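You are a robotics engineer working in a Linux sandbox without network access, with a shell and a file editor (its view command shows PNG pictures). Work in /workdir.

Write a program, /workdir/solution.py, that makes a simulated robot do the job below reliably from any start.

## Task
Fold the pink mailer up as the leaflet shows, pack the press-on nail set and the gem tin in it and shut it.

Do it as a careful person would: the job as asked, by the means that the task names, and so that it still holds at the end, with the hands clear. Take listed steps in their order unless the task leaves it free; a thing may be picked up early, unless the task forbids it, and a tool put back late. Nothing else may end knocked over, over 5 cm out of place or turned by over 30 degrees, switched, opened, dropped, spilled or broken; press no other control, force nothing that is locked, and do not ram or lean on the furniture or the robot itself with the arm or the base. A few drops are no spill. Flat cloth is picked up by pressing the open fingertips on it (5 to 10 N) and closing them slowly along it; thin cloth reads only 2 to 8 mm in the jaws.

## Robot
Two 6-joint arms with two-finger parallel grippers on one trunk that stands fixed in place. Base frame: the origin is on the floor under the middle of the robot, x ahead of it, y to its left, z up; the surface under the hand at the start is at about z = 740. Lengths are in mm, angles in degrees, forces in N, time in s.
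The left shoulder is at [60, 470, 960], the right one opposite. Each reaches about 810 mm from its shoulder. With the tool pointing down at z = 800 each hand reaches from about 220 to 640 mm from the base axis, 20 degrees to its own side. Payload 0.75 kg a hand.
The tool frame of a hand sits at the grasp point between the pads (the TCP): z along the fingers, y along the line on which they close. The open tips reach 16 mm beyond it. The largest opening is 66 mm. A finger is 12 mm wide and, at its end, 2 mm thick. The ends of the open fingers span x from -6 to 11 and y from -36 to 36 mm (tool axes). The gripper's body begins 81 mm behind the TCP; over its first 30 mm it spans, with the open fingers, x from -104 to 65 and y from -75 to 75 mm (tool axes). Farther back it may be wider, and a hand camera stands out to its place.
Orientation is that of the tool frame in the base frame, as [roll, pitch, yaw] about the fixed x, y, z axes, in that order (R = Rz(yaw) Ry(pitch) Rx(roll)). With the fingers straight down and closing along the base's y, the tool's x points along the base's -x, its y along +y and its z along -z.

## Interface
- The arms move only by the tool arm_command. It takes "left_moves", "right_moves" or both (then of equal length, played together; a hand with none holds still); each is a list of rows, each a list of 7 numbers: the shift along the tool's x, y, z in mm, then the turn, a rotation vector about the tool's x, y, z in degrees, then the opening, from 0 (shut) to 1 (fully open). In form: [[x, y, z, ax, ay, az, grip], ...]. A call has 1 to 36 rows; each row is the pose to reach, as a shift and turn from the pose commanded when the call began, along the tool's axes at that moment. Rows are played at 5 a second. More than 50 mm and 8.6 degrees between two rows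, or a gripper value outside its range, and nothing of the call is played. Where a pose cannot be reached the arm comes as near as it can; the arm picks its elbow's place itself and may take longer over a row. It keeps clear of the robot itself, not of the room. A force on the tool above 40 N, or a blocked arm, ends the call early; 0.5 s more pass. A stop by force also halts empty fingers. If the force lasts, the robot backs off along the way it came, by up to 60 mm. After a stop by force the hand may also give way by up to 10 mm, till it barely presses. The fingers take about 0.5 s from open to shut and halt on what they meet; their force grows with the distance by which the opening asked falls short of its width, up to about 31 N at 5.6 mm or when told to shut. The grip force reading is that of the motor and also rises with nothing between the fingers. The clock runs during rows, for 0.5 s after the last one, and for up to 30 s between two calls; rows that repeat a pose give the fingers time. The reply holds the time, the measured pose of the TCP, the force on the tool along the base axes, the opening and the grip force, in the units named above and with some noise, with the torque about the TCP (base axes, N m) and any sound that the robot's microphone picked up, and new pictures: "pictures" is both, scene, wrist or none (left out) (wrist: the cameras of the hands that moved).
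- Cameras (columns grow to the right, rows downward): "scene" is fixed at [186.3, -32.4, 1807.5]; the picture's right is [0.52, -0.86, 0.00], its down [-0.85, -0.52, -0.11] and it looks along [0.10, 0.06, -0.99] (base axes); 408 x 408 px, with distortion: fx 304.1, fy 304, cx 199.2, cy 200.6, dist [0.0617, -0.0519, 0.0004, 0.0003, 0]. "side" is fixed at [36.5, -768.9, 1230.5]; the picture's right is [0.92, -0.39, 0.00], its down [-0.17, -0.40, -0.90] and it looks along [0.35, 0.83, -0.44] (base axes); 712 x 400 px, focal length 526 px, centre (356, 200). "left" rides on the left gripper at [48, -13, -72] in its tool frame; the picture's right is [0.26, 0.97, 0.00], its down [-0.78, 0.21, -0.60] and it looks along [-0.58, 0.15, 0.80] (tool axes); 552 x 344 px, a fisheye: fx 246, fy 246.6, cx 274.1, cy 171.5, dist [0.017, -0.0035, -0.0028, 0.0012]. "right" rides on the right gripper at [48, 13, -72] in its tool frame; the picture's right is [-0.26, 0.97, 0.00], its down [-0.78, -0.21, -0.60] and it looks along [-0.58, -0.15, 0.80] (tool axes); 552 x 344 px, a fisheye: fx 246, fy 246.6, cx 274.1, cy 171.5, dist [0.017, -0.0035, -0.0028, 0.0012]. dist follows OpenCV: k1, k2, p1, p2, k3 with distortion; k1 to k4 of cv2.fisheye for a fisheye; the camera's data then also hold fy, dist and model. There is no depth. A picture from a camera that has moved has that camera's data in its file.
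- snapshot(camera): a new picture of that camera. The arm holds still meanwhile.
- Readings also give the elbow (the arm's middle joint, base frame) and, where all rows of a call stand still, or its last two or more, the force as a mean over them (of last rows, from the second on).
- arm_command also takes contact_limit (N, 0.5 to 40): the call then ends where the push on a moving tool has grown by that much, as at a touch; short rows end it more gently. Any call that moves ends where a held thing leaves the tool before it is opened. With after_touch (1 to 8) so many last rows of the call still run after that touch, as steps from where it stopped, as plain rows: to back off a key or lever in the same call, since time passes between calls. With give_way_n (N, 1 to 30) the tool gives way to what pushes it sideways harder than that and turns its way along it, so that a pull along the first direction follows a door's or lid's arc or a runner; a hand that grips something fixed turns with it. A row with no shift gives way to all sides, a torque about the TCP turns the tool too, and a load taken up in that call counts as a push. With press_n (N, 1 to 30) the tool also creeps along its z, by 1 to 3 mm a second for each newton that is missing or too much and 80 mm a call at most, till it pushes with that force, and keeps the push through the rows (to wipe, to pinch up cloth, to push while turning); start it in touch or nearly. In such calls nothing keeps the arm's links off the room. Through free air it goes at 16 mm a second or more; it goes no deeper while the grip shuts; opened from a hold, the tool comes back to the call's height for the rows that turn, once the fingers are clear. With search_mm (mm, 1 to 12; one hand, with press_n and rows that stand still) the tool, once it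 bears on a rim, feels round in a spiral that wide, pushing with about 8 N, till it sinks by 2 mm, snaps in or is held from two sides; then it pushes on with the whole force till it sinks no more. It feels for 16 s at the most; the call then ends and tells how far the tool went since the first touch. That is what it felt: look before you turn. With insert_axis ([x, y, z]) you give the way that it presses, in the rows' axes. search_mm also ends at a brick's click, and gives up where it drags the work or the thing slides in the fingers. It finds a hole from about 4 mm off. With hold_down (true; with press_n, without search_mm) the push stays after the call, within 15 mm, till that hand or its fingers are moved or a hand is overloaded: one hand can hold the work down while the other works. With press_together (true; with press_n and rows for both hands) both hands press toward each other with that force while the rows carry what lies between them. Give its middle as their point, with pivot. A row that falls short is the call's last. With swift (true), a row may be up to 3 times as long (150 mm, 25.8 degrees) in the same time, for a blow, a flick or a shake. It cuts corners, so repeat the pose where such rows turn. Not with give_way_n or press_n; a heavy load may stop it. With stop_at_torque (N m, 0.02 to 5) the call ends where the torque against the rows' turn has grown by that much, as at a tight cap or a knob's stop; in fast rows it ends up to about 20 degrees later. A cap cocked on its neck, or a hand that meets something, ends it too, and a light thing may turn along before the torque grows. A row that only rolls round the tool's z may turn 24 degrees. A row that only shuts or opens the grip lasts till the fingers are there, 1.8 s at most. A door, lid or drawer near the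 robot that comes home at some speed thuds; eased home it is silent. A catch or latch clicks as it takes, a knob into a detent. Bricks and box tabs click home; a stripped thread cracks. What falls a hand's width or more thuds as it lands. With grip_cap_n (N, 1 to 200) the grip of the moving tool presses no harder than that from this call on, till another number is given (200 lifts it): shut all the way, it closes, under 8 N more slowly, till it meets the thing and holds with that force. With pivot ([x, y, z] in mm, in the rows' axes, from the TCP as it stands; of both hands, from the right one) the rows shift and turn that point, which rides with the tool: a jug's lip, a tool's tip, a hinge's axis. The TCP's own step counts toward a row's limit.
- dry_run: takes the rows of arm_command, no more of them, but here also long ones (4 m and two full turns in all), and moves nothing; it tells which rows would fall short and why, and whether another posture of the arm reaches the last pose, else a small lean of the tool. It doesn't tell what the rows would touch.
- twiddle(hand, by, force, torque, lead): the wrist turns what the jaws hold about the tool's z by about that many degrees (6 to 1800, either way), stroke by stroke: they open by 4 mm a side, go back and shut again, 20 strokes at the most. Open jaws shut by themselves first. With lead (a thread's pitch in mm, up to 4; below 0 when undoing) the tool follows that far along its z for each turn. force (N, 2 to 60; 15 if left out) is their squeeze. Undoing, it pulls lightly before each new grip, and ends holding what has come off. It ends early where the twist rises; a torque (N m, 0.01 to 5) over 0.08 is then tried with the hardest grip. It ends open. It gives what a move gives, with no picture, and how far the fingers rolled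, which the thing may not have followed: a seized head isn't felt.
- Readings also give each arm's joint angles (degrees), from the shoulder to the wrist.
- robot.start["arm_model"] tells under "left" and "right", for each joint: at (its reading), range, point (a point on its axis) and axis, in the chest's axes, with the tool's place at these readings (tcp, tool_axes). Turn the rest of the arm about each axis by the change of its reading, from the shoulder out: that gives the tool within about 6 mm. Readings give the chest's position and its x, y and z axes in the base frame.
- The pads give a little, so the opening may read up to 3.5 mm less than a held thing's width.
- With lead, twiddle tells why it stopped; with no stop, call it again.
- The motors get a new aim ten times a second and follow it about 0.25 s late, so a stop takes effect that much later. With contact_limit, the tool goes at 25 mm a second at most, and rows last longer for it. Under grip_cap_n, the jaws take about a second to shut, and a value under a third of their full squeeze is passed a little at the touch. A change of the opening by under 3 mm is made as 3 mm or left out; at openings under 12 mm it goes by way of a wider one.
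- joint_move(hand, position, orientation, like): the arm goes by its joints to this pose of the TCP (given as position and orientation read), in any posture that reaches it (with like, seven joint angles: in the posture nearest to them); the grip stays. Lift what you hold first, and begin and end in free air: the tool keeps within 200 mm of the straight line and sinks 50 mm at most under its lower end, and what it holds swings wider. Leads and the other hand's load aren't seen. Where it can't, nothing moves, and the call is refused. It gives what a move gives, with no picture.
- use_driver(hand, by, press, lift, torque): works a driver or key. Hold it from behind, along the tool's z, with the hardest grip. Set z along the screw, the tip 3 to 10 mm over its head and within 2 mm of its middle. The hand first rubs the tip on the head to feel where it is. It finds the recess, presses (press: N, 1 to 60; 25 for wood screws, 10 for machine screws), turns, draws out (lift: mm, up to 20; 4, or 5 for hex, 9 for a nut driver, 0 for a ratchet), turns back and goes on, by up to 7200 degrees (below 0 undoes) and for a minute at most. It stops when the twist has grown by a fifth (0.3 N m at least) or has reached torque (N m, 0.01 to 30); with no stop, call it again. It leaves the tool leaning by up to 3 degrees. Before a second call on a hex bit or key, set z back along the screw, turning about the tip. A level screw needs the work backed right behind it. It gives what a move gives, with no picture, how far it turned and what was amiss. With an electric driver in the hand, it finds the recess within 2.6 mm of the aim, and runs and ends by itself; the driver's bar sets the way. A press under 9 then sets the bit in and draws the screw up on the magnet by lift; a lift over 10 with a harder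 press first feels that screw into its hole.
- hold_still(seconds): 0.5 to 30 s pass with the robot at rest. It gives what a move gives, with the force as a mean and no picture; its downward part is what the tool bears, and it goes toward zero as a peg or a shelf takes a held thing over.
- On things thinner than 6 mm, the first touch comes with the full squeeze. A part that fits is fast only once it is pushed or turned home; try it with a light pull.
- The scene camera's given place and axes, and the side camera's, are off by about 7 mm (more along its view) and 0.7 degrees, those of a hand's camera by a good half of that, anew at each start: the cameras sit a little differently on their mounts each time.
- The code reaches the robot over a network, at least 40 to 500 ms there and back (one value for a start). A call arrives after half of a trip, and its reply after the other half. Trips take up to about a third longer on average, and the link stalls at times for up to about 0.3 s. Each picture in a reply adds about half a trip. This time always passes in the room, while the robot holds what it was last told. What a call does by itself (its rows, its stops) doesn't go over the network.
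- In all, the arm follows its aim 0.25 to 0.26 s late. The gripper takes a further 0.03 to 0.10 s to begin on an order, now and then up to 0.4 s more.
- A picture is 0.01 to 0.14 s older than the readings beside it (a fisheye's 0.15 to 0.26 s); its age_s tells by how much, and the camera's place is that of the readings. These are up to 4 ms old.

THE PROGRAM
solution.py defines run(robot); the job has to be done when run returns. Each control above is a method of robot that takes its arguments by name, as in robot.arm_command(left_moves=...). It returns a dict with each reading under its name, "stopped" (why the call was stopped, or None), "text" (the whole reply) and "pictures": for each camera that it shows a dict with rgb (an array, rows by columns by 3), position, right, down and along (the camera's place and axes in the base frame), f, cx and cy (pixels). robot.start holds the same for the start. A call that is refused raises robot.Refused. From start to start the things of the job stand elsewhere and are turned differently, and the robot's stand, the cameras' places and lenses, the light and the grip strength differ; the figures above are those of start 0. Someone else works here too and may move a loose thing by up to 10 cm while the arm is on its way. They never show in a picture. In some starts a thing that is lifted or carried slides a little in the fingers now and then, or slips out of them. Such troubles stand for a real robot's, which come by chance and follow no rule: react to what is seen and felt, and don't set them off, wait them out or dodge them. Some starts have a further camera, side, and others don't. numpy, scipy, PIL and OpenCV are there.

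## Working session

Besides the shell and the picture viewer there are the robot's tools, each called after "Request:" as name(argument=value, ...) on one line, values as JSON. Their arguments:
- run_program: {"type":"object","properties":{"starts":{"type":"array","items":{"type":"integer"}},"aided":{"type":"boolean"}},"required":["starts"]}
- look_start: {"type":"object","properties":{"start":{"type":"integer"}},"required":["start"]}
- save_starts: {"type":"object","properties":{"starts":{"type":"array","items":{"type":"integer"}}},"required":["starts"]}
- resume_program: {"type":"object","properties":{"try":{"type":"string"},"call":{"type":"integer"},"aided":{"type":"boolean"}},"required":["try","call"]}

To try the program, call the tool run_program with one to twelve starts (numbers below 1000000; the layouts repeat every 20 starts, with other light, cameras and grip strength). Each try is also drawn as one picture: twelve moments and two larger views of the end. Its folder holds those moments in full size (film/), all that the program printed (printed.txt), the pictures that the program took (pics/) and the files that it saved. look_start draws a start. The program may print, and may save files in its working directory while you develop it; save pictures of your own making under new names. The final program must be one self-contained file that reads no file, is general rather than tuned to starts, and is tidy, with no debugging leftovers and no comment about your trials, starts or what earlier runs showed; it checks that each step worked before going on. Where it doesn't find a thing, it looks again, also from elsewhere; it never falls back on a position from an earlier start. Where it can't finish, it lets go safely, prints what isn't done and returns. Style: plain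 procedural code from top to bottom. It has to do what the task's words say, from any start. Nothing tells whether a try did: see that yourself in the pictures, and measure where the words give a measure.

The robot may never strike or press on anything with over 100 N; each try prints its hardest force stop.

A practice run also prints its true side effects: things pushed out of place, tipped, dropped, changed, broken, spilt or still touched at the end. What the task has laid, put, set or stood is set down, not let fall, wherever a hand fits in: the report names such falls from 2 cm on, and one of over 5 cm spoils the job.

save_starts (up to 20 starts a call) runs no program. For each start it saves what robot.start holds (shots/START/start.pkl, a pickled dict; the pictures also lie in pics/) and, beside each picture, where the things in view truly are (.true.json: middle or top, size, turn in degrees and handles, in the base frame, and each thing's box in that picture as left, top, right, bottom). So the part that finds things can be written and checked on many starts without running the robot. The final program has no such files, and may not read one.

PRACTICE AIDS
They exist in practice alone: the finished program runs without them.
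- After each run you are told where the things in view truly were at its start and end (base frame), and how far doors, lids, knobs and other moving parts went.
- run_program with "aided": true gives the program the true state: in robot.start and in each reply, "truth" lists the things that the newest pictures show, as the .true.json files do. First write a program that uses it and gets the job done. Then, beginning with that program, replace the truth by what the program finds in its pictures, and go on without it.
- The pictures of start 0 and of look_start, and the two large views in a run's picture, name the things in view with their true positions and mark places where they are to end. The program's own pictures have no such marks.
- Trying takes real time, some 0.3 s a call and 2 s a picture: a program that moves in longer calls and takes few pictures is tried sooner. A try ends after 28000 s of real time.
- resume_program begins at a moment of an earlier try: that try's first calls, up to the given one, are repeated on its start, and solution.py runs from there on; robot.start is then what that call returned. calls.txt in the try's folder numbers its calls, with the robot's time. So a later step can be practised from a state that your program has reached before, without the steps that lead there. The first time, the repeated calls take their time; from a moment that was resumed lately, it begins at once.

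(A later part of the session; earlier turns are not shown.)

Request:
run_program(starts=[42,56,21,23,26,27,29,30,31,32,34,35], aided=true)

```text
start 42: the program ran to its end; ended at 1413 s after 553 calls; force stops 0; side effects: none; picture: runs/109_start42/film.png
truly, at the start (base frame, mm): pink mailer middle [307.0, -19.0, 741.0], turned -78.0 degrees; press-on nail set middle [297.0, -291.0, 748.0], turned 38.0 degrees; pink mailer inside top [311.0, -18.0, 743.0], turned -78.0 degrees; gem tin middle [262.0, 344.0, 748.0], turned -75.0 degrees; pink mailer left back ear middle [363.0, 103.0, 741.0], turned to 0.0 degrees (shut 90.0, open 0.0); pink mailer left lid wing middle [444.0, 110.0, 741.0], turned to 0.0 degrees (shut 90.0, open 0.0); pink mailer left inner wall middle [270.0, 160.0, 741.0], turned to -0.0 degrees (shut 90.0, open 0.0); pink mailer left wall top middle [276.0, 129.0, 741.0], turned to -0.0 degrees (shut 90.0, open 0.0); pink mailer right inner wall middle [344.0, -198.0, 741.0], turned to -0.0 degrees (shut 90.0, open 0.0); pink mailer left outer wall middle [283.0, 97.0, 741.0], turned to -0.0 degrees (shut 90.0, open 0.0); pink mailer right wall top middle [337.0, -166.0, 741.0], turned to -0.0 degrees (shut 90.0, open 0.0); pink mailer right outer wall middle [331.0, -134.0, 741.0], turned to -0.0 degrees (shut 90.0, open 0.0); pink mailer right back ear middle [406.0, -108.0, 741.0], turned to 0.0 degrees (shut 90.0, open 0.0); pink mailer right front ear middle [251.0, -140.0, 741.0], turned to -0.0 degrees (shut 90.0, open 0.0); pink mailer back wall middle [386.0, -2.0, 741.0], turned to -0.0 degrees (shut 90.0, open 0.0); pink mailer lid middle [464.0, 14.0, 741.0], turned to -0.0 degrees (shut 90.0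, open 0.0)
truly, at the end (base frame, mm): pink mailer middle [387.0, -2.0, 741.0], turned -88.0 degrees; press-on nail set middle [391.0, -38.0, 751.0], turned 178.0 degrees; pink mailer inside top [391.0, -2.0, 743.0], turned -88.0 degrees; gem tin middle [387.0, 37.0, 751.0], turned -148.0 degrees; purple towel middle [568.0, 564.0, 763.0], its own corners [[490.0, 628.0, 743.0], [562.0, 511.0, 742.0], [679.0, 507.0, 743.0], [533.0, 646.0, 751.0]], 25% lying open; pink mailer right wall top middle [390.0, -87.0, 800.0], turned to 93.9 degrees (shut 90.0, open 0.0); pink mailer left wall top middle [383.0, 83.0, 800.0], turned to 93.9 degrees (shut 90.0, open 0.0); pink mailer right outer wall middle [390.0, -91.0, 771.0], turned to 89.6 degrees (shut 90.0, open 0.0); pink mailer left outer wall middle [383.0, 86.0, 771.0], turned to 89.6 degrees (shut 90.0, open 0.0); pink mailer right front ear middle [361.0, -88.0, 770.0], turned to 90.0 degrees (shut 90.0, open 0.0); pink mailer right back ear middle [418.0, -86.0, 769.0], turned to 90.0 degrees (shut 90.0, open 0.0); pink mailer right inner wall middle [390.0, -83.0, 771.0], turned to 85.4 degrees (shut 90.0, open 0.0); pink mailer left back ear middle [412.0, 84.0, 769.0], turned to 89.6 degrees (shut 90.0, open 0.0); pink mailer right lid wing middle [391.0, -78.0, 777.0], turned to 91.6 degrees (shut 90.0, open 0.0); pink mailer left inner wall middle [384.0, 79.0, 771.0], turned to 85.4 degrees (shut 90.0, open 0.0); pink mailer left front ear middle [354.0, 82.0, 770.0], turned to 89.7 degrees (shut 90.0, open 0.0)
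truly, parts that move: pink mailer left back ear turns from 90 (shut) to 0 (open) degrees: 0 at the start, -61.7 to 172 on the way, 89.6 at the end; pink mailer left lid wing turns from 90 (shut) to 0 (open) degrees: 0 at the start, -0.9 to 153.7 on the way, 90.3 at the end; pink mailer left inner wall turns from 90 (shut) to 0 (open) degrees: -0 at the start, -1.6 to 109 on the way, 85.4 at the end; pink mailer left wall top turns from 90 (shut) to 0 (open) degrees: -0 at the start, -0.1 to 98.8 on the way, 93.9 at the end; pink mailer right inner wall turns from 90 (shut) to 0 (open) degrees: -0 at the start, -0 to 109.8 on the way, 85.4 at the end; pink mailer left outer wall turns from 90 (shut) to 0 (open) degrees: -0 at the start, -0.1 to 90.7 on the way, 89.6 at the end; pink mailer right wall top turns from 90 (shut) to 0 (open) degrees: -0 at the start, -0.1 to 99 on the way, 93.9 at the end; pink mailer right outer wall turns from 90 (shut) to 0 (open) degrees: -0 at the start, -0.1 to 90.7 on the way, 89.6 at the end
The mailer is folded, packed and shut.

start 56: the program ran to its end; ended at 1502 s after 504 calls; force stops 0; side effects: none; picture: runs/109_start56/film.png
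truly, at the start (base frame, mm): pink mailer middle [375.0, 3.0, 741.0], turned -62.0 degrees; press-on nail set middle [317.0, -299.0, 748.0], turned -7.0 degrees; pink mailer inside top [379.0, 4.0, 743.0], turned -62.0 degrees; gem tin middle [308.0, 362.0, 748.0], turned -86.0 degrees; pink mailer left back ear middle [396.0, 135.0, 741.0], turned to 0.0 degrees (shut 90.0, open 0.0); pink mailer left lid wing middle [472.0, 164.0, 741.0], turned to 0.0 degrees (shut 90.0, open 0.0); pink mailer left inner wall middle [290.0, 165.0, 741.0], turned to -0.0 degrees (shut 90.0, open 0.0); pink mailer left wall top middle [305.0, 136.0, 741.0], turned to -0.0 degrees (shut 90.0, open 0.0); pink mailer left outer wall middle [320.0, 107.0, 741.0], turned to -0.0 degrees (shut 90.0, open 0.0); pink mailer right front ear middle [354.0, -130.0, 741.0], turned to -0.0 degrees (shut 90.0, open 0.0); pink mailer lid middle [517.0, 77.0, 741.0], turned to -0.0 degrees (shut 90.0, open 0.0); pink mailer back wall middle [447.0, 40.0, 741.0], turned to -0.0 degrees (shut 90.0, open 0.0); pink mailer right outer wall middle [430.0, -102.0, 741.0], turned to -0.0 degrees (shut 90.0, open 0.0); pink mailer front wall middle [304.0, -35.0, 741.0], turned to 0.0 degrees (shut 90.0, open 0.0); pink mailer tuck flap middle [584.0, 112.0, 741.0], turned to -0.0 degrees (shut 90.0, open 0.0); pink mailer right wall top middle [445.0, -131.0, 741.0], turned to -0.0 degrees (shut 90.0, open 0.0)
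truly, at the end (base frame, mm): pink mailer middle [399.0, -3.0, 741.0], turned -85.0 degrees; press-on nail set middle [408.0, -37.0, 751.0], turned -176.0 degrees; pink mailer inside top [403.0, -3.0, 743.0], turned -85.0 degrees; gem tin middle [401.0, 32.0, 752.0], turned -141.0 degrees; purple towel middle [618.0, 564.0, 763.0], its own corners [[540.0, 628.0, 743.0], [612.0, 511.0, 742.0], [729.0, 507.0, 743.0], [584.0, 646.0, 751.0]], 25% lying open; pink mailer right wall top middle [406.0, -88.0, 800.0], turned to 94.1 degrees (shut 90.0, open 0.0); pink mailer left wall top middle [392.0, 82.0, 800.0], turned to 93.8 degrees (shut 90.0, open 0.0); pink mailer right outer wall middle [406.0, -91.0, 771.0], turned to 89.6 degrees (shut 90.0, open 0.0); pink mailer right front ear middle [377.0, -90.0, 770.0], turned to 89.9 degrees (shut 90.0, open 0.0); pink mailer right inner wall middle [406.0, -84.0, 771.0], turned to 85.2 degrees (shut 90.0, open 0.0); pink mailer right lid wing middle [407.0, -79.0, 777.0], turned to 91.2 degrees (shut 90.0, open 0.0); pink mailer right back ear middle [435.0, -85.0, 769.0], turned to 90.0 degrees (shut 90.0, open 0.0); pink mailer left outer wall middle [392.0, 85.0, 771.0], turned to 89.6 degrees (shut 90.0, open 0.0); pink mailer left back ear middle [421.0, 84.0, 769.0], turned to 89.7 degrees (shut 90.0, open 0.0); pink mailer left inner wall middle [393.0, 78.0, 771.0], turned to 85.5 degrees (shut 90.0, open 0.0); pink mailer left lid wing middle [394.0, 74.0, 777.0], turned to 90.9 degrees (shut 90.0, open 0.0)
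truly, parts that move: pink mailer left back ear turns from 90 (shut) to 0 (open) degrees: 0 at the start, -68.6 to 172 on the way, 89.7 at the end; pink mailer left lid wing turns from 90 (shut) to 0 (open) degrees: 0 at the start, 0 to 155.2 on the way, 90.9 at the end; pink mailer left inner wall turns from 90 (shut) to 0 (open) degrees: -0 at the start, -0 to 111.1 on the way, 85.5 at the end; pink mailer left wall top turns from 90 (shut) to 0 (open) degrees: -0 at the start, -0 to 98.9 on the way, 93.8 at the end; pink mailer left outer wall turns from 90 (shut) to 0 (open) degrees: -0 at the start, -0 to 90.7 on the way, 89.6 at the end; pink mailer right front ear turns from 90 (shut) to 0 (open) degrees: -0 at the start, -59.9 to 166.5 on the way, 89.9 at the end; pink mailer lid turns from 90 (shut) to 0 (open) degrees: -0 at the start, -13.3 to 91.5 on the way, 91.5 at the end; pink mailer back wall turns from 90 (shut) to 0 (open) degrees: -0 at the start, -0 to 159.4 on the way, 91.2 at the end
The mailer is folded, packed and shut.

start 21: the program ran to its end; ended at 1289 s after 513 calls; force stops 0; side effects: none; picture: runs/109_start21/film.png
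truly, at the start (base frame, mm): pink mailer middle [404.0, 8.0, 741.0], turned -59.0 degrees; press-on nail set middle [358.0, -247.0, 748.0], turned -73.0 degrees; pink mailer inside top [407.0, 11.0, 743.0], turned -59.0 degrees; gem tin middle [382.0, 370.0, 748.0], turned -69.0 degrees; pink mailer left back ear middle [417.0, 141.0, 741.0], turned to 0.0 degrees (shut 90.0, open 0.0); pink mailer left lid wing middle [492.0, 175.0, 741.0], turned to 0.0 degrees (shut 90.0, open 0.0); pink mailer left inner wall middle [310.0, 166.0, 741.0], turned to -0.0 degrees (shut 90.0, open 0.0); pink mailer left wall top middle [327.0, 138.0, 741.0], turned to -0.0 degrees (shut 90.0, open 0.0); pink mailer left outer wall middle [343.0, 110.0, 741.0], turned to -0.0 degrees (shut 90.0, open 0.0); pink mailer back wall middle [473.0, 50.0, 741.0], turned to -0.0 degrees (shut 90.0, open 0.0); pink mailer lid middle [542.0, 90.0, 741.0], turned to -0.0 degrees (shut 90.0, open 0.0); pink mailer left front ear middle [280.0, 60.0, 741.0], turned to -0.0 degrees (shut 90.0, open 0.0); pink mailer tuck flap middle [607.0, 129.0, 741.0], turned to -0.0 degrees (shut 90.0, open 0.0); pink mailer front wall middle [334.0, -33.0, 741.0], turned to 0.0 degrees (shut 90.0, open 0.0); pink mailer right front ear middle [390.0, -125.0, 741.0], turned to -0.0 degrees (shut 90.0, open 0.0); pink mailer right lid wing middle [592.0, 6.0, 741.0], turned to 0.0 degrees (shut 90.0, open 0.0)
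truly, at the end (base frame, mm): pink mailer middle [392.0, -2.0, 741.0], turned -91.0 degrees; press-on nail set middle [397.0, -30.0, 751.0], turned -2.0 degrees; pink mailer inside top [396.0, -2.0, 743.0], turned -91.0 degrees; gem tin middle [396.0, 38.0, 752.0], turned -148.0 degrees; pink mailer right wall top middle [391.0, -87.0, 800.0], turned to 94.0 degrees (shut 90.0, open 0.0); pink mailer left wall top middle [393.0, 83.0, 800.0], turned to 94.1 degrees (shut 90.0, open 0.0); pink mailer right outer wall middle [391.0, -90.0, 771.0], turned to 89.6 degrees (shut 90.0, open 0.0); pink mailer left outer wall middle [393.0, 87.0, 771.0], turned to 89.6 degrees (shut 90.0, open 0.0); pink mailer right back ear middle [419.0, -87.0, 769.0], turned to 89.7 degrees (shut 90.0, open 0.0); pink mailer right front ear middle [362.0, -86.0, 770.0], turned to 89.7 degrees (shut 90.0, open 0.0); pink mailer right inner wall middle [391.0, -83.0, 771.0], turned to 85.2 degrees (shut 90.0, open 0.0); pink mailer left front ear middle [364.0, 84.0, 770.0], turned to 89.8 degrees (shut 90.0, open 0.0); pink mailer left back ear middle [422.0, 83.0, 769.0], turned to 89.8 degrees (shut 90.0, open 0.0); pink mailer right lid wing middle [392.0, -79.0, 777.0], turned to 90.6 degrees (shut 90.0, open 0.0); pink mailer left inner wall middle [393.0, 80.0, 771.0], turned to 85.2 degrees (shut 90.0, open 0.0); pink mailer left lid wing middle [395.0, 75.0, 777.0], turned to 90.9 degrees (shut 90.0, open 0.0)
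truly, parts that move: pink mailer left back ear turns from 90 (shut) to 0 (open) degrees: 0 at the start, -67.2 to 172 on the way, 89.8 at the end; pink mailer left lid wing turns from 90 (shut) to 0 (open) degrees: 0 at the start, 0 to 154.6 on the way, 90.9 at the end; pink mailer left inner wall turns from 90 (shut) to 0 (open) degrees: -0 at the start, -1.1 to 110.6 on the way, 85.2 at the end; pink mailer left wall top turns from 90 (shut) to 0 (open) degrees: -0 at the start, -0 to 98.1 on the way, 94.1 at the end; pink mailer left outer wall turns from 90 (shut) to 0 (open) degrees: -0 at the start, -0 to 90.7 on the way, 89.6 at the end; pink mailer back wall turns from 90 (shut) to 0 (open) degrees: -0 at the start, -0 to 159 on the way, 91.2 at the end; pink mailer lid turns from 90 (shut) to 0 (open) degrees: -0 at the start, -12.9 to 91.5 on the way, 91.5 at the end; pink mailer left front ear turns from 90 (shut) to 0 (open) degrees: -0 at the start, -62.3 to 172 on the way, 89.8 at the end
The mailer is folded, packed and shut.

start 23: the program ran to its end; ended at 1374 s after 534 calls; force stops 0; side effects: none; picture: runs/109_start23/film.png
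truly, at the start (base frame, mm): pink mailer middle [353.0, 129.0, 741.0], turned -61.0 degrees; press-on nail set middle [294.0, -263.0, 748.0], turned -168.0 degrees; pink mailer inside top [356.0, 131.0, 743.0], turned -61.0 degrees; gem tin middle [323.0, 365.0, 748.0], turned -113.0 degrees; pink mailer right front ear middle [334.0, -4.0, 741.0], turned to -0.0 degrees (shut 90.0, open 0.0); pink mailer front wall middle [282.0, 90.0, 741.0], turned to 0.0 degrees (shut 90.0, open 0.0); pink mailer right wall top middle [425.0, -3.0, 741.0], turned to -0.0 degrees (shut 90.0, open 0.0); pink mailer right outer wall middle [409.0, 25.0, 741.0], turned to -0.0 degrees (shut 90.0, open 0.0); pink mailer right inner wall middle [440.0, -32.0, 741.0], turned to -0.0 degrees (shut 90.0, open 0.0); pink mailer left wall top middle [280.0, 261.0, 741.0], turned to -0.0 degrees (shut 90.0, open 0.0); pink mailer left inner wall middle [265.0, 289.0, 741.0], turned to -0.0 degrees (shut 90.0, open 0.0); pink mailer left back ear middle [371.0, 261.0, 741.0], turned to 0.0 degrees (shut 90.0, open 0.0); pink mailer right back ear middle [474.0, 73.0, 741.0], turned to 0.0 degrees (shut 90.0, open 0.0); pink mailer left outer wall middle [296.0, 232.0, 741.0], turned to -0.0 degrees (shut 90.0, open 0.0); pink mailer left front ear middle [231.0, 185.0, 741.0], turned to -0.0 degrees (shut 90.0, open 0.0); pink mailer left lid wing middle [447.0, 292.0, 741.0], turned to 0.0 degrees (shut 90.0, open 0.0)
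truly, at the end (base frame, mm): pink mailer middle [398.0, 8.0, 741.0], turned -88.0 degrees; press-on nail set middle [404.0, -28.0, 751.0], turned 3.0 degrees; pink mailer inside top [402.0, 8.0, 743.0], turned -88.0 degrees; gem tin middle [393.0, 42.0, 752.0], turned 123.0 degrees; purple towel middle [618.0, 564.0, 763.0], its own corners [[540.0, 628.0, 743.0], [612.0, 511.0, 742.0], [729.0, 507.0, 743.0], [584.0, 646.0, 751.0]], 25% lying open; pink mailer left wall top middle [395.0, 93.0, 800.0], turned to 94.2 degrees (shut 90.0, open 0.0); pink mailer right wall top middle [402.0, -77.0, 800.0], turned to 94.1 degrees (shut 90.0, open 0.0); pink mailer left outer wall middle [394.0, 96.0, 771.0], turned to 89.6 degrees (shut 90.0, open 0.0); pink mailer left back ear middle [423.0, 94.0, 769.0], turned to 90.0 degrees (shut 90.0, open 0.0); pink mailer left inner wall middle [395.0, 89.0, 771.0], turned to 85.1 degrees (shut 90.0, open 0.0); pink mailer left front ear middle [365.0, 91.0, 770.0], turned to 90.0 degrees (shut 90.0, open 0.0); pink mailer left lid wing middle [396.0, 84.0, 777.0], turned to 91.8 degrees (shut 90.0, open 0.0); pink mailer right outer wall middle [402.0, -81.0, 771.0], turned to 89.6 degrees (shut 90.0, open 0.0); pink mailer right front ear middle [372.0, -78.0, 770.0], turned to 89.7 degrees (shut 90.0, open 0.0); pink mailer right inner wall middle [402.0, -73.0, 771.0], turned to 85.2 degrees (shut 90.0, open 0.0); pink mailer right back ear middle [430.0, -76.0, 769.0], turned to 89.6 degrees (shut 90.0, open 0.0)
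truly, parts that move: pink mailer right front ear turns from 90 (shut) to 0 (open) degrees: -0 at the start, -60.7 to 167.8 on the way, 89.7 at the end; pink mailer front wall turns from 90 (shut) to 0 (open) degrees: 0 at the start, 0 to 155.5 on the way, 89.3 at the end; pink mailer right wall top turns from 90 (shut) to 0 (open) degrees: -0 at the start, -0.1 to 99 on the way, 94.1 at the end; pink mailer right outer wall turns from 90 (shut) to 0 (open) degrees: -0 at the start, -0.1 to 90.6 on the way, 89.6 at the end; pink mailer right inner wall turns from 90 (shut) to 0 (open) degrees: -0 at the start, -0 to 109 on the way, 85.2 at the end; pink mailer left wall top turns from 90 (shut) to 0 (open) degrees: -0 at the start, -0 to 98.6 on the way, 94.2 at the end; pink mailer left inner wall turns from 90 (shut) to 0 (open) degrees: -0 at the start, -1.6 to 109.6 on the way, 85.1 at the end; pink mailer left back ear turns from 90 (shut) to 0 (open) degrees: 0 at the start, -68.8 to 172 on the way, 90 at the end
The mailer is folded, packed and shut.

start 26: the program ran to its end; ended at 1471 s after 543 calls; force stops 0; side effects: none; picture: runs/109_start26/film.png
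truly, at the start (base frame, mm): pink mailer middle [394.0, 128.0, 741.0], turned -45.0 degrees; press-on nail set middle [300.0, -284.0, 748.0], turned -5.0 degrees; pink mailer inside top [397.0, 131.0, 743.0], turned -45.0 degrees; gem tin middle [281.0, 371.0, 748.0], turned -124.0 degrees; pink mailer left lid wing middle [436.0, 312.0, 741.0], turned to 0.0 degrees (shut 90.0, open 0.0); pink mailer left back ear middle [373.0, 260.0, 741.0], turned to 0.0 degrees (shut 90.0, open 0.0); pink mailer right front ear middle [415.0, -4.0, 741.0], turned to -0.0 degrees (shut 90.0, open 0.0); pink mailer left wall top middle [286.0, 234.0, 741.0], turned to -0.0 degrees (shut 90.0, open 0.0); pink mailer left outer wall middle [310.0, 211.0, 741.0], turned to -0.0 degrees (shut 90.0, open 0.0); pink mailer left inner wall middle [264.0, 256.0, 741.0], turned to -0.0 degrees (shut 90.0, open 0.0); pink mailer lid middle [506.0, 243.0, 741.0], turned to -0.0 degrees (shut 90.0, open 0.0); pink mailer back wall middle [451.0, 186.0, 741.0], turned to -0.0 degrees (shut 90.0, open 0.0); pink mailer front wall middle [337.0, 71.0, 741.0], turned to 0.0 degrees (shut 90.0, open 0.0); pink mailer tuck flap middle [560.0, 296.0, 741.0], turned to -0.0 degrees (shut 90.0, open 0.0); pink mailer right outer wall middle [478.0, 45.0, 741.0], turned to -0.0 degrees (shut 90.0, open 0.0); pink mailer right wall top middle [502.0, 22.0, 741.0], turned to -0.0 degrees (shut 90.0, open 0.0)
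truly, at the end (base frame, mm): pink mailer middle [398.0, -6.0, 741.0], turned -90.0 degrees; press-on nail set middle [403.0, -40.0, 751.0], turned -180.0 degrees; pink mailer inside top [402.0, -6.0, 743.0], turned -90.0 degrees; gem tin middle [399.0, 32.0, 752.0], turned 160.0 degrees; purple towel middle [618.0, 564.0, 763.0], its own corners [[540.0, 628.0, 743.0], [612.0, 511.0, 742.0], [729.0, 507.0, 743.0], [584.0, 646.0, 751.0]], 25% lying open; pink mailer right wall top middle [398.0, -92.0, 800.0], turned to 94.1 degrees (shut 90.0, open 0.0); pink mailer left wall top middle [397.0, 79.0, 800.0], turned to 94.2 degrees (shut 90.0, open 0.0); pink mailer right outer wall middle [398.0, -95.0, 771.0], turned to 89.6 degrees (shut 90.0, open 0.0); pink mailer right front ear middle [368.0, -91.0, 770.0], turned to 89.8 degrees (shut 90.0, open 0.0); pink mailer right back ear middle [426.0, -91.0, 769.0], turned to 89.8 degrees (shut 90.0, open 0.0); pink mailer right inner wall middle [398.0, -88.0, 771.0], turned to 85.1 degrees (shut 90.0, open 0.0); pink mailer right lid wing middle [399.0, -84.0, 777.0], turned to 89.0 degrees (shut 90.0, open 0.0); pink mailer left outer wall middle [397.0, 82.0, 771.0], turned to 89.6 degrees (shut 90.0, open 0.0); pink mailer left back ear middle [426.0, 79.0, 769.0], turned to 89.8 degrees (shut 90.0, open 0.0); pink mailer left front ear middle [368.0, 78.0, 770.0], turned to 89.8 degrees (shut 90.0, open 0.0); pink mailer left inner wall middle [397.0, 75.0, 771.0], turned to 85.0 degrees (shut 90.0, open 0.0)
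truly, parts that move: pink mailer left lid wing turns from 90 (shut) to 0 (open) degrees: 0 at the start, -1.5 to 155.6 on the way, 91.6 at the end; pink mailer left back ear turns from 90 (shut) to 0 (open) degrees: 0 at the start, -59.9 to 172 on the way, 89.8 at the end; pink mailer right front ear turns from 90 (shut) to 0 (open) degrees: -0 at the start, -45.1 to 166.3 on the way, 89.8 at the end; pink mailer left wall top turns from 90 (shut) to 0 (open) degrees: -0 at the start, -0.6 to 98.3 on the way, 94.2 at the end; pink mailer left outer wall turns from 90 (shut) to 0 (open) degrees: -0 at the start, -0.1 to 90.7 on the way, 89.6 at the end; pink mailer left inner wall turns from 90 (shut) to 0 (open) degrees: -0 at the start, -0.5 to 110 on the way, 85 at the end; pink mailer lid turns from 90 (shut) to 0 (open) degrees: -0 at the start, -6.5 to 91.5 on the way, 91.5 at the end; pink mailer back wall turns from 90 (shut) to 0 (open) degrees: -0 at the start, -0 to 156.9 on the way, 91.2 at the end
The mailer is folded, packed and shut.

start 27: the program ran to its end; ended at 1384 s after 519 calls; force stops 0; side effects: none; picture: runs/109_start27/film.png
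truly, at the start (base frame, mm): pink mailer middle [437.0, 182.0, 741.0], turned -65.0 degrees; press-on nail set middle [338.0, -193.0, 748.0], turned -10.0 degrees; pink mailer inside top [440.0, 184.0, 743.0], turned -65.0 degrees; gem tin middle [360.0, 405.0, 748.0], turned -90.0 degrees; pink mailer right front ear middle [411.0, 51.0, 741.0], turned to -0.0 degrees (shut 90.0, open 0.0); pink mailer front wall middle [364.0, 147.0, 741.0], turned to 0.0 degrees (shut 90.0, open 0.0); pink mailer left inner wall middle [358.0, 347.0, 741.0], turned to -0.0 degrees (shut 90.0, open 0.0); pink mailer left wall top middle [372.0, 318.0, 741.0], turned to -0.0 degrees (shut 90.0, open 0.0); pink mailer left back ear middle [462.0, 313.0, 741.0], turned to 0.0 degrees (shut 90.0, open 0.0); pink mailer left outer wall middle [386.0, 288.0, 741.0], turned to -0.0 degrees (shut 90.0, open 0.0); pink mailer right outer wall middle [488.0, 75.0, 741.0], turned to -0.0 degrees (shut 90.0, open 0.0); pink mailer right wall top middle [502.0, 46.0, 741.0], turned to -0.0 degrees (shut 90.0, open 0.0); pink mailer left lid wing middle [539.0, 340.0, 741.0], turned to 0.0 degrees (shut 90.0, open 0.0); pink mailer right inner wall middle [515.0, 17.0, 741.0], turned to -0.0 degrees (shut 90.0, open 0.0); pink mailer left front ear middle [319.0, 245.0, 741.0], turned to -0.0 degrees (shut 90.0, open 0.0); pink mailer back wall middle [510.0, 217.0, 741.0], turned to -0.0 degrees (shut 90.0, open 0.0)
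truly, at the end (base frame, mm): pink mailer middle [391.0, -7.0, 741.0], turned -91.0 degrees; press-on nail set middle [396.0, -35.0, 751.0], turned 179.0 degrees; pink mailer inside top [395.0, -7.0, 743.0], turned -91.0 degrees; gem tin middle [391.0, 34.0, 752.0], turned -152.0 degrees; pink mailer right wall top middle [390.0, -92.0, 800.0], turned to 94.3 degrees (shut 90.0, open 0.0); pink mailer right outer wall middle [390.0, -95.0, 771.0], turned to 89.6 degrees (shut 90.0, open 0.0); pink mailer left wall top middle [392.0, 78.0, 800.0], turned to 94.0 degrees (shut 90.0, open 0.0); pink mailer right back ear middle [419.0, -92.0, 769.0], turned to 89.5 degrees (shut 90.0, open 0.0); pink mailer right front ear middle [361.0, -92.0, 770.0], turned to 89.6 degrees (shut 90.0, open 0.0); pink mailer right inner wall middle [390.0, -88.0, 771.0], turned to 85.0 degrees (shut 90.0, open 0.0); pink mailer right lid wing middle [391.0, -83.0, 777.0], turned to 91.6 degrees (shut 90.0, open 0.0); pink mailer left outer wall middle [392.0, 82.0, 771.0], turned to 89.6 degrees (shut 90.0, open 0.0); pink mailer left back ear middle [420.0, 78.0, 769.0], turned to 89.5 degrees (shut 90.0, open 0.0); pink mailer left front ear middle [363.0, 78.0, 770.0], turned to 89.5 degrees (shut 90.0, open 0.0); pink mailer left inner wall middle [392.0, 74.0, 771.0], turned to 85.3 degrees (shut 90.0, open 0.0); pink mailer left lid wing middle [393.0, 70.0, 777.0], turned to 89.0 degrees (shut 90.0, open 0.0)
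truly, parts that move: pink mailer right front ear turns from 90 (shut) to 0 (open) degrees: -0 at the start, -57.9 to 166.4 on the way, 89.6 at the end; pink mailer front wall turns from 90 (shut) to 0 (open) degrees: 0 at the start, 0 to 154.7 on the way, 89.3 at the end; pink mailer left inner wall turns from 90 (shut) to 0 (open) degrees: -0 at the start, -0.2 to 109.4 on the way, 85.3 at the end; pink mailer left wall top turns from 90 (shut) to 0 (open) degrees: -0 at the start, -0.3 to 98.2 on the way, 94 at the end; pink mailer left back ear turns from 90 (shut) to 0 (open) degrees: 0 at the start, -69.7 to 172 on the way, 89.5 at the end; pink mailer left outer wall turns from 90 (shut) to 0 (open) degrees: -0 at the start, -0 to 90.7 on the way, 89.6 at the end; pink mailer right outer wall turns from 90 (shut) to 0 (open) degrees: -0 at the start, -0.1 to 90.6 on the way, 89.6 at the end; pink mailer right wall top turns from 90 (shut) to 0 (open) degrees: -0 at the start, -0.1 to 98.9 on the way, 94.3 at the end
The mailer is folded, packed and shut.

start 29: the program ran to its end; ended at 1583 s after 556 calls; force stops 0; side effects: none; picture: runs/109_start29/film.png
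truly, at the start (base frame, mm): pink mailer middle [345.0, 79.0, 741.0], turned -94.0 degrees; press-on nail set middle [322.0, -204.0, 748.0], turned -110.0 degrees; pink mailer inside top [349.0, 79.0, 743.0], turned -94.0 degrees; gem tin middle [309.0, 400.0, 748.0], turned -125.0 degrees; pink mailer right wall top middle [335.0, -71.0, 741.0], turned to -0.0 degrees (shut 90.0, open 0.0); pink mailer right inner wall middle [333.0, -103.0, 741.0], turned to -0.0 degrees (shut 90.0, open 0.0); pink mailer right outer wall middle [337.0, -39.0, 741.0], turned to -0.0 degrees (shut 90.0, open 0.0); pink mailer right back ear middle [417.0, -34.0, 741.0], turned to 0.0 degrees (shut 90.0, open 0.0); pink mailer right front ear middle [258.0, -23.0, 741.0], turned to -0.0 degrees (shut 90.0, open 0.0); pink mailer left inner wall middle [358.0, 261.0, 741.0], turned to -0.0 degrees (shut 90.0, open 0.0); pink mailer left wall top middle [356.0, 230.0, 741.0], turned to -0.0 degrees (shut 90.0, open 0.0); pink mailer right lid wing middle [499.0, -31.0, 741.0], turned to 0.0 degrees (shut 90.0, open 0.0); pink mailer back wall middle [426.0, 73.0, 741.0], turned to -0.0 degrees (shut 90.0, open 0.0); pink mailer front wall middle [265.0, 85.0, 741.0], turned to 0.0 degrees (shut 90.0, open 0.0); pink mailer left outer wall middle [354.0, 197.0, 741.0], turned to -0.0 degrees (shut 90.0, open 0.0); pink mailer left back ear middle [432.0, 181.0, 741.0], turned to 0.0 degrees (shut 90.0, open 0.0)
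truly, at the end (base frame, mm): pink mailer middle [392.0, 0.0, 741.0], turned -84.0 degrees; press-on nail set middle [394.0, -37.0, 751.0], turned 6.0 degrees; pink mailer inside top [395.0, 0.0, 743.0], turned -84.0 degrees; gem tin middle [386.0, 37.0, 752.0], turned 178.0 degrees; pink mailer left wall top middle [383.0, 84.0, 800.0], turned to 94.3 degrees (shut 90.0, open 0.0); pink mailer right wall top middle [400.0, -85.0, 800.0], turned to 94.3 degrees (shut 90.0, open 0.0); pink mailer left outer wall middle [383.0, 88.0, 771.0], turned to 89.6 degrees (shut 90.0, open 0.0); pink mailer right outer wall middle [401.0, -88.0, 771.0], turned to 89.6 degrees (shut 90.0, open 0.0); pink mailer left back ear middle [411.0, 87.0, 769.0], turned to 90.0 degrees (shut 90.0, open 0.0); pink mailer right front ear middle [371.0, -88.0, 770.0], turned to 89.5 degrees (shut 90.0, open 0.0); purple towel middle [618.0, 614.0, 763.0], its own corners [[540.0, 678.0, 743.0], [612.0, 561.0, 742.0], [729.0, 557.0, 743.0], [584.0, 696.0, 751.0]], 25% lying open; pink mailer left inner wall middle [383.0, 81.0, 771.0], turned to 85.0 degrees (shut 90.0, open 0.0); pink mailer left lid wing middle [385.0, 76.0, 777.0], turned to 90.3 degrees (shut 90.0, open 0.0); pink mailer right inner wall middle [400.0, -81.0, 771.0], turned to 85.0 degrees (shut 90.0, open 0.0); pink mailer left front ear middle [354.0, 81.0, 770.0], turned to 90.0 degrees (shut 90.0, open 0.0); pink mailer right lid wing middle [401.0, -77.0, 777.0], turned to 90.8 degrees (shut 90.0, open 0.0)
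truly, parts that move: pink mailer right wall top turns from 90 (shut) to 0 (open) degrees: -0 at the start, -0.1 to 98.8 on the way, 94.3 at the end; pink mailer right inner wall turns from 90 (shut) to 0 (open) degrees: -0 at the start, -0 to 109.8 on the way, 85 at the end; pink mailer right outer wall turns from 90 (shut) to 0 (open) degrees: -0 at the start, -0.1 to 90.6 on the way, 89.6 at the end; pink mailer right back ear turns from 90 (shut) to 0 (open) degrees: 0 at the start, -71.1 to 172 on the way, 89.5 at the end; pink mailer right front ear turns from 90 (shut) to 0 (open) degrees: -0 at the start, -38.8 to 166.2 on the way, 89.5 at the end; pink mailer left inner wall turns from 90 (shut) to 0 (open) degrees: -0 at the start, -0.2 to 110.6 on the way, 85 at the end; pink mailer left wall top turns from 90 (shut) to 0 (open) degrees: -0 at the start, -0.3 to 98.2 on the way, 94.3 at the end; pink mailer right lid wing turns from 90 (shut) to 0 (open) degrees: 0 at the start, -0.7 to 154 on the way, 90.8 at the end
The mailer is folded, packed and shut.

start 30: the program ran to its end; ended at 1473 s after 528 calls; force stops 0; side effects: none; picture: runs/109_start30/film.png
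truly, at the start (base frame, mm): pink mailer middle [386.0, 30.0, 741.0], turned -68.0 degrees; press-on nail set middle [334.0, -214.0, 748.0], turned 19.0 degrees; pink mailer inside top [389.0, 32.0, 743.0], turned -68.0 degrees; gem tin middle [364.0, 359.0, 748.0], turned -113.0 degrees; pink mailer left inner wall middle [317.0, 200.0, 741.0], turned to -0.0 degrees (shut 90.0, open 0.0); pink mailer left back ear middle [419.0, 160.0, 741.0], turned to 0.0 degrees (shut 90.0, open 0.0); pink mailer left wall top middle [329.0, 170.0, 741.0], turned to -0.0 degrees (shut 90.0, open 0.0); pink mailer left lid wing middle [498.0, 182.0, 741.0], turned to 0.0 degrees (shut 90.0, open 0.0); pink mailer left outer wall middle [341.0, 140.0, 741.0], turned to -0.0 degrees (shut 90.0, open 0.0); pink mailer right front ear middle [352.0, -99.0, 741.0], turned to -0.0 degrees (shut 90.0, open 0.0); pink mailer front wall middle [311.0, 0.0, 741.0], turned to 0.0 degrees (shut 90.0, open 0.0); pink mailer left front ear middle [272.0, 100.0, 741.0], turned to -0.0 degrees (shut 90.0, open 0.0); pink mailer back wall middle [461.0, 61.0, 741.0], turned to -0.0 degrees (shut 90.0, open 0.0); pink mailer lid middle [534.0, 90.0, 741.0], turned to -0.0 degrees (shut 90.0, open 0.0); pink mailer right outer wall middle [430.0, -79.0, 741.0], turned to -0.0 degrees (shut 90.0, open 0.0); pink mailer right wall top middle [442.0, -110.0, 741.0], turned to -0.0 degrees (shut 90.0, open 0.0)
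truly, at the end (base frame, mm): pink mailer middle [390.0, -3.0, 741.0], turned -90.0 degrees; press-on nail set middle [395.0, -35.0, 751.0], turned -180.0 degrees; pink mailer inside top [394.0, -3.0, 743.0], turned -90.0 degrees; gem tin middle [389.0, 32.0, 752.0], turned -157.0 degrees; pink mailer right wall top middle [390.0, -88.0, 800.0], turned to 94.0 degrees (shut 90.0, open 0.0); pink mailer left wall top middle [389.0, 83.0, 800.0], turned to 93.9 degrees (shut 90.0, open 0.0); pink mailer right outer wall middle [390.0, -91.0, 771.0], turned to 89.6 degrees (shut 90.0, open 0.0); pink mailer right front ear middle [361.0, -88.0, 770.0], turned to 89.6 degrees (shut 90.0, open 0.0); pink mailer left outer wall middle [389.0, 86.0, 771.0], turned to 89.6 degrees (shut 90.0, open 0.0); pink mailer right back ear middle [419.0, -87.0, 769.0], turned to 89.6 degrees (shut 90.0, open 0.0); pink mailer right inner wall middle [390.0, -84.0, 771.0], turned to 85.3 degrees (shut 90.0, open 0.0); pink mailer right lid wing middle [391.0, -79.0, 777.0], turned to 91.0 degrees (shut 90.0, open 0.0); pink mailer left back ear middle [417.0, 83.0, 769.0], turned to 89.7 degrees (shut 90.0, open 0.0); pink mailer left front ear middle [360.0, 82.0, 770.0], turned to 89.7 degrees (shut 90.0, open 0.0); pink mailer left inner wall middle [389.0, 79.0, 771.0], turned to 85.3 degrees (shut 90.0, open 0.0); pink mailer left lid wing middle [390.0, 74.0, 777.0], turned to 91.1 degrees (shut 90.0, open 0.0)
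truly, parts that move: pink mailer left inner wall turns from 90 (shut) to 0 (open) degrees: -0 at the start, -1.6 to 109.2 on the way, 85.3 at the end; pink mailer left back ear turns from 90 (shut) to 0 (open) degrees: 0 at the start, -69.2 to 172 on the way, 89.7 at the end; pink mailer left wall top turns from 90 (shut) to 0 (open) degrees: -0 at the start, -0 to 98.2 on the way, 93.9 at the end; pink mailer left lid wing turns from 90 (shut) to 0 (open) degrees: 0 at the start, 0 to 154.6 on the way, 91.1 at the end; pink mailer left outer wall turns from 90 (shut) to 0 (open) degrees: -0 at the start, -0 to 90.7 on the way, 89.6 at the end; pink mailer right front ear turns from 90 (shut) to 0 (open) degrees: -0 at the start, -49.5 to 170.2 on the way, 89.6 at the end; pink mailer front wall turns from 90 (shut) to 0 (open) degrees: 0 at the start, 0 to 152.2 on the way, 89.3 at the end; pink mailer left front ear turns from 90 (shut) to 0 (open) degrees: -0 at the start, -49.5 to 172 on the way, 89.7 at the end
The mailer is folded, packed and shut.

start 31: the program ran to its end; ended at 1575 s after 528 calls; force stops 0; side effects: none; picture: runs/109_start31/film.png
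truly, at the start (base frame, mm): pink mailer middle [355.0, -54.0, 741.0], turned -56.0 degrees; press-on nail set middle [300.0, -265.0, 748.0], turned 140.0 degrees; pink mailer inside top [358.0, -52.0, 743.0], turned -56.0 degrees; gem tin middle [278.0, 295.0, 748.0], turned -71.0 degrees; pink mailer right front ear middle [349.0, -188.0, 741.0], turned to -0.0 degrees (shut 90.0, open 0.0); pink mailer right outer wall middle [421.0, -152.0, 741.0], turned to -0.0 degrees (shut 90.0, open 0.0); pink mailer right wall top middle [440.0, -179.0, 741.0], turned to -0.0 degrees (shut 90.0, open 0.0); pink mailer right inner wall middle [458.0, -206.0, 741.0], turned to -0.0 degrees (shut 90.0, open 0.0); pink mailer front wall middle [288.0, -100.0, 741.0], turned to 0.0 degrees (shut 90.0, open 0.0); pink mailer right back ear middle [481.0, -99.0, 741.0], turned to 0.0 degrees (shut 90.0, open 0.0); pink mailer back wall middle [422.0, -9.0, 741.0], turned to -0.0 degrees (shut 90.0, open 0.0); pink mailer left back ear middle [361.0, 79.0, 741.0], turned to 0.0 degrees (shut 90.0, open 0.0); pink mailer left wall top middle [270.0, 70.0, 741.0], turned to -0.0 degrees (shut 90.0, open 0.0); pink mailer left inner wall middle [252.0, 97.0, 741.0], turned to -0.0 degrees (shut 90.0, open 0.0); pink mailer left outer wall middle [289.0, 43.0, 741.0], turned to -0.0 degrees (shut 90.0, open 0.0); pink mailer left lid wing middle [433.0, 117.0, 741.0], turned to 0.0 degrees (shut 90.0, open 0.0)
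truly, at the end (base frame, mm): pink mailer middle [391.0, 0.0, 741.0], turned -89.0 degrees; press-on nail set middle [396.0, -38.0, 751.0], turned -178.0 degrees; pink mailer inside top [395.0, 0.0, 743.0], turned -89.0 degrees; gem tin middle [390.0, 35.0, 752.0], turned -145.0 degrees; purple towel middle [618.0, 514.0, 763.0], its own corners [[540.0, 578.0, 743.0], [612.0, 461.0, 742.0], [729.0, 457.0, 743.0], [583.0, 596.0, 751.0]], 25% lying open; pink mailer left wall top middle [389.0, 85.0, 800.0], turned to 94.0 degrees (shut 90.0, open 0.0); pink mailer right wall top middle [393.0, -85.0, 800.0], turned to 94.1 degrees (shut 90.0, open 0.0); pink mailer left outer wall middle [388.0, 88.0, 771.0], turned to 89.6 degrees (shut 90.0, open 0.0); pink mailer right outer wall middle [393.0, -89.0, 771.0], turned to 89.6 degrees (shut 90.0, open 0.0); pink mailer left back ear middle [417.0, 86.0, 769.0], turned to 89.7 degrees (shut 90.0, open 0.0); pink mailer right front ear middle [363.0, -86.0, 770.0], turned to 89.8 degrees (shut 90.0, open 0.0); pink mailer left inner wall middle [389.0, 81.0, 771.0], turned to 85.3 degrees (shut 90.0, open 0.0); pink mailer left front ear middle [359.0, 84.0, 770.0], turned to 89.8 degrees (shut 90.0, open 0.0); pink mailer right back ear middle [421.0, -84.0, 769.0], turned to 89.7 degrees (shut 90.0, open 0.0); pink mailer right inner wall middle [392.0, -81.0, 771.0], turned to 85.2 degrees (shut 90.0, open 0.0); pink mailer left lid wing middle [390.0, 76.0, 777.0], turned to 91.9 degrees (shut 90.0, open 0.0)
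truly, parts that move: pink mailer right front ear turns from 90 (shut) to 0 (open) degrees: -0 at the start, -33.8 to 171.8 on the way, 89.8 at the end; pink mailer right outer wall turns from 90 (shut) to 0 (open) degrees: -0 at the start, -0.1 to 90.7 on the way, 89.6 at the end; pink mailer right wall top turns from 90 (shut) to 0 (open) degrees: -0 at the start, -0 to 98.9 on the way, 94.1 at the end; pink mailer right inner wall turns from 90 (shut) to 0 (open) degrees: -0 at the start, -0 to 109.6 on the way, 85.2 at the end; pink mailer front wall turns from 90 (shut) to 0 (open) degrees: 0 at the start, 0 to 148.3 on the way, 89.3 at the end; pink mailer right back ear turns from 90 (shut) to 0 (open) degrees: 0 at the start, -70.1 to 172 on the way, 89.7 at the end; pink mailer back wall turns from 90 (shut) to 0 (open) degrees: -0 at the start, -0 to 159.9 on the way, 91.2 at the end; pink mailer left back ear turns from 90 (shut) to 0 (open) degrees: 0 at the start, -70.1 to 172 on the way, 89.7 at the end
The mailer is folded, packed and shut.

start 32: the program ran to its end; ended at 1438 s after 520 calls; force stops 4, the hardest at 43 N; side effects: none; picture: runs/109_start32/film.png
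truly, at the start (base frame, mm): pink mailer middle [371.0, 172.0, 741.0], turned -110.0 degrees; press-on nail set middle [337.0, -208.0, 748.0], turned 53.0 degrees; pink mailer inside top [375.0, 171.0, 743.0], turned -110.0 degrees; gem tin middle [346.0, 419.0, 748.0], turned -129.0 degrees; pink mailer right inner wall middle [310.0, 0.0, 741.0], turned to -0.0 degrees (shut 90.0, open 0.0); pink mailer right wall top middle [320.0, 30.0, 741.0], turned to -0.0 degrees (shut 90.0, open 0.0); pink mailer right outer wall middle [331.0, 61.0, 741.0], turned to -0.0 degrees (shut 90.0, open 0.0); pink mailer right front ear middle [260.0, 98.0, 741.0], turned to -0.0 degrees (shut 90.0, open 0.0); pink mailer right back ear middle [410.0, 44.0, 741.0], turned to 0.0 degrees (shut 90.0, open 0.0); pink mailer front wall middle [296.0, 199.0, 741.0], turned to 0.0 degrees (shut 90.0, open 0.0); pink mailer right lid wing middle [489.0, 25.0, 741.0], turned to 0.0 degrees (shut 90.0, open 0.0); pink mailer back wall middle [448.0, 144.0, 741.0], turned to -0.0 degrees (shut 90.0, open 0.0); pink mailer lid middle [522.0, 117.0, 741.0], turned to -0.0 degrees (shut 90.0, open 0.0); pink mailer left front ear middle [333.0, 300.0, 741.0], turned to -0.0 degrees (shut 90.0, open 0.0); pink mailer left wall top middle [423.0, 314.0, 741.0], turned to -0.0 degrees (shut 90.0, open 0.0); pink mailer left inner wall middle [433.0, 344.0, 741.0], turned to -0.0 degrees (shut 90.0, open 0.0)
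truly, at the end (base frame, mm): pink mailer middle [395.0, -48.0, 741.0], turned -74.0 degrees; press-on nail set middle [335.0, -332.0, 748.0], turned 53.0 degrees; pink mailer inside top [399.0, -47.0, 743.0], turned -74.0 degrees; gem tin middle [346.0, 419.0, 748.0], turned -129.0 degrees; pink mailer right inner wall middle [444.0, -224.0, 743.0], turned to 0.0 degrees (shut 90.0, open 0.0); pink mailer right wall top middle [436.0, -194.0, 742.0], turned to 0.5 degrees (shut 90.0, open 0.0); pink mailer right lid wing middle [477.0, -128.0, 850.0], turned to 0.2 degrees (shut 90.0, open 0.0); pink mailer right front ear middle [382.0, -137.0, 774.0], turned to 99.0 degrees (shut 90.0, open 0.0); pink mailer right outer wall middle [427.0, -162.0, 742.0], turned to 0.7 degrees (shut 90.0, open 0.0); pink mailer right back ear middle [447.0, -118.0, 771.0], turned to 100.1 degrees (shut 90.0, open 0.0); pink mailer left lid wing middle [424.0, 62.0, 850.0], turned to 0.0 degrees (shut 90.0, open 0.0); pink mailer left wall top middle [361.0, 72.0, 792.0], turned to 15.7 degrees (shut 90.0, open 0.0); pink mailer tuck flap middle [452.0, -32.0, 926.0], turned to 0.8 degrees (shut 90.0, open 0.0); pink mailer left inner wall middle [367.0, 52.0, 813.0], turned to 71.7 degrees (shut 90.0, open 0.0); pink mailer lid middle [450.0, -33.0, 850.0], turned to 3.4 degrees (shut 90.0, open 0.0); pink mailer front wall middle [339.0, -64.0, 770.0], turned to 76.0 degrees (shut 90.0, open 0.0)
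truly, parts that move: pink mailer right inner wall turns from 90 (shut) to 0 (open) degrees: -0 at the start, -0 to 0.1 on the way, 0 at the end; pink mailer right wall top turns from 90 (shut) to 0 (open) degrees: -0 at the start, -0.1 to 0.5 on the way, 0.5 at the end; pink mailer right outer wall turns from 90 (shut) to 0 (open) degrees: -0 at the start, -0.1 to 2.9 on the way, 0.7 at the end; pink mailer right front ear turns from 90 (shut) to 0 (open) degrees: -0 at the start, -25.5 to 170.7 on the way, 99 at the end; pink mailer right back ear turns from 90 (shut) to 0 (open) degrees: 0 at the start, -76 to 172 on the way, 100.1 at the end; pink mailer front wall turns from 90 (shut) to 0 (open) degrees: 0 at the start, 0 to 145.5 on the way, 76 at the end; pink mailer right lid wing turns from 90 (shut) to 0 (open) degrees: 0 at the start, -0.6 to 0.3 on the way, 0.2 at the end; pink mailer back wall turns from 90 (shut) to 0 (open) degrees: -0 at the start, -0 to 161.8 on the way, 87.8 at the end
The job is not finished: the hands keep being stopped (stopped in row 7 (left hand): the force on the tool passed its limit at 40 N (the readings are from after the stop); the commanded pose is now the measured one).

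start 34: the program ran to its end; ended at 1343 s after 490 calls; force stops 0; side effects: none; picture: runs/109_start34/film.png
truly, at the start (base frame, mm): pink mailer middle [386.0, 74.0, 741.0], turned -113.0 degrees; press-on nail set middle [327.0, -246.0, 748.0], turned -45.0 degrees; pink mailer inside top [390.0, 73.0, 743.0], turned -113.0 degrees; gem tin middle [391.0, 351.0, 748.0], turned -118.0 degrees; pink mailer right inner wall middle [316.0, -95.0, 741.0], turned to -0.0 degrees (shut 90.0, open 0.0); pink mailer right wall top middle [328.0, -65.0, 741.0], turned to -0.0 degrees (shut 90.0, open 0.0); pink mailer right outer wall middle [341.0, -35.0, 741.0], turned to -0.0 degrees (shut 90.0, open 0.0); pink mailer right back ear middle [418.0, -56.0, 741.0], turned to 0.0 degrees (shut 90.0, open 0.0); pink mailer right front ear middle [271.0, 5.0, 741.0], turned to -0.0 degrees (shut 90.0, open 0.0); pink mailer right lid wing middle [497.0, -78.0, 741.0], turned to 0.0 degrees (shut 90.0, open 0.0); pink mailer left inner wall middle [456.0, 243.0, 741.0], turned to -0.0 degrees (shut 90.0, open 0.0); pink mailer left front ear middle [354.0, 204.0, 741.0], turned to -0.0 degrees (shut 90.0, open 0.0); pink mailer left wall top middle [444.0, 213.0, 741.0], turned to -0.0 degrees (shut 90.0, open 0.0); pink mailer back wall middle [461.0, 43.0, 741.0], turned to -0.0 degrees (shut 90.0, open 0.0); pink mailer left outer wall middle [431.0, 183.0, 741.0], turned to -0.0 degrees (shut 90.0, open 0.0); pink mailer front wall middle [311.0, 105.0, 741.0], turned to 0.0 degrees (shut 90.0, open 0.0)
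truly, at the end (base frame, mm): pink mailer middle [410.0, 0.0, 741.0], turned -89.0 degrees; press-on nail set middle [416.0, -35.0, 751.0], turned 2.0 degrees; pink mailer inside top [414.0, 0.0, 743.0], turned -89.0 degrees; gem tin middle [409.0, 39.0, 752.0], turned -163.0 degrees; pink mailer right wall top middle [412.0, -85.0, 800.0], turned to 94.2 degrees (shut 90.0, open 0.0); pink mailer left wall top middle [409.0, 85.0, 800.0], turned to 94.0 degrees (shut 90.0, open 0.0); pink mailer right outer wall middle [412.0, -89.0, 771.0], turned to 89.6 degrees (shut 90.0, open 0.0); pink mailer right front ear middle [383.0, -86.0, 770.0], turned to 89.7 degrees (shut 90.0, open 0.0); pink mailer left outer wall middle [409.0, 88.0, 771.0], turned to 89.6 degrees (shut 90.0, open 0.0); pink mailer right inner wall middle [412.0, -82.0, 771.0], turned to 85.1 degrees (shut 90.0, open 0.0); pink mailer right back ear middle [440.0, -85.0, 769.0], turned to 89.7 degrees (shut 90.0, open 0.0); pink mailer right lid wing middle [413.0, -77.0, 777.0], turned to 91.1 degrees (shut 90.0, open 0.0); purple towel middle [668.0, 564.0, 763.0], its own corners [[590.0, 628.0, 743.0], [662.0, 511.0, 742.0], [779.0, 507.0, 743.0], [634.0, 646.0, 751.0]], 25% lying open; pink mailer left front ear middle [379.0, 84.0, 770.0], turned to 89.8 degrees (shut 90.0, open 0.0); pink mailer left back ear middle [437.0, 85.0, 769.0], turned to 89.8 degrees (shut 90.0, open 0.0); pink mailer left inner wall middle [409.0, 81.0, 771.0], turned to 85.3 degrees (shut 90.0, open 0.0)
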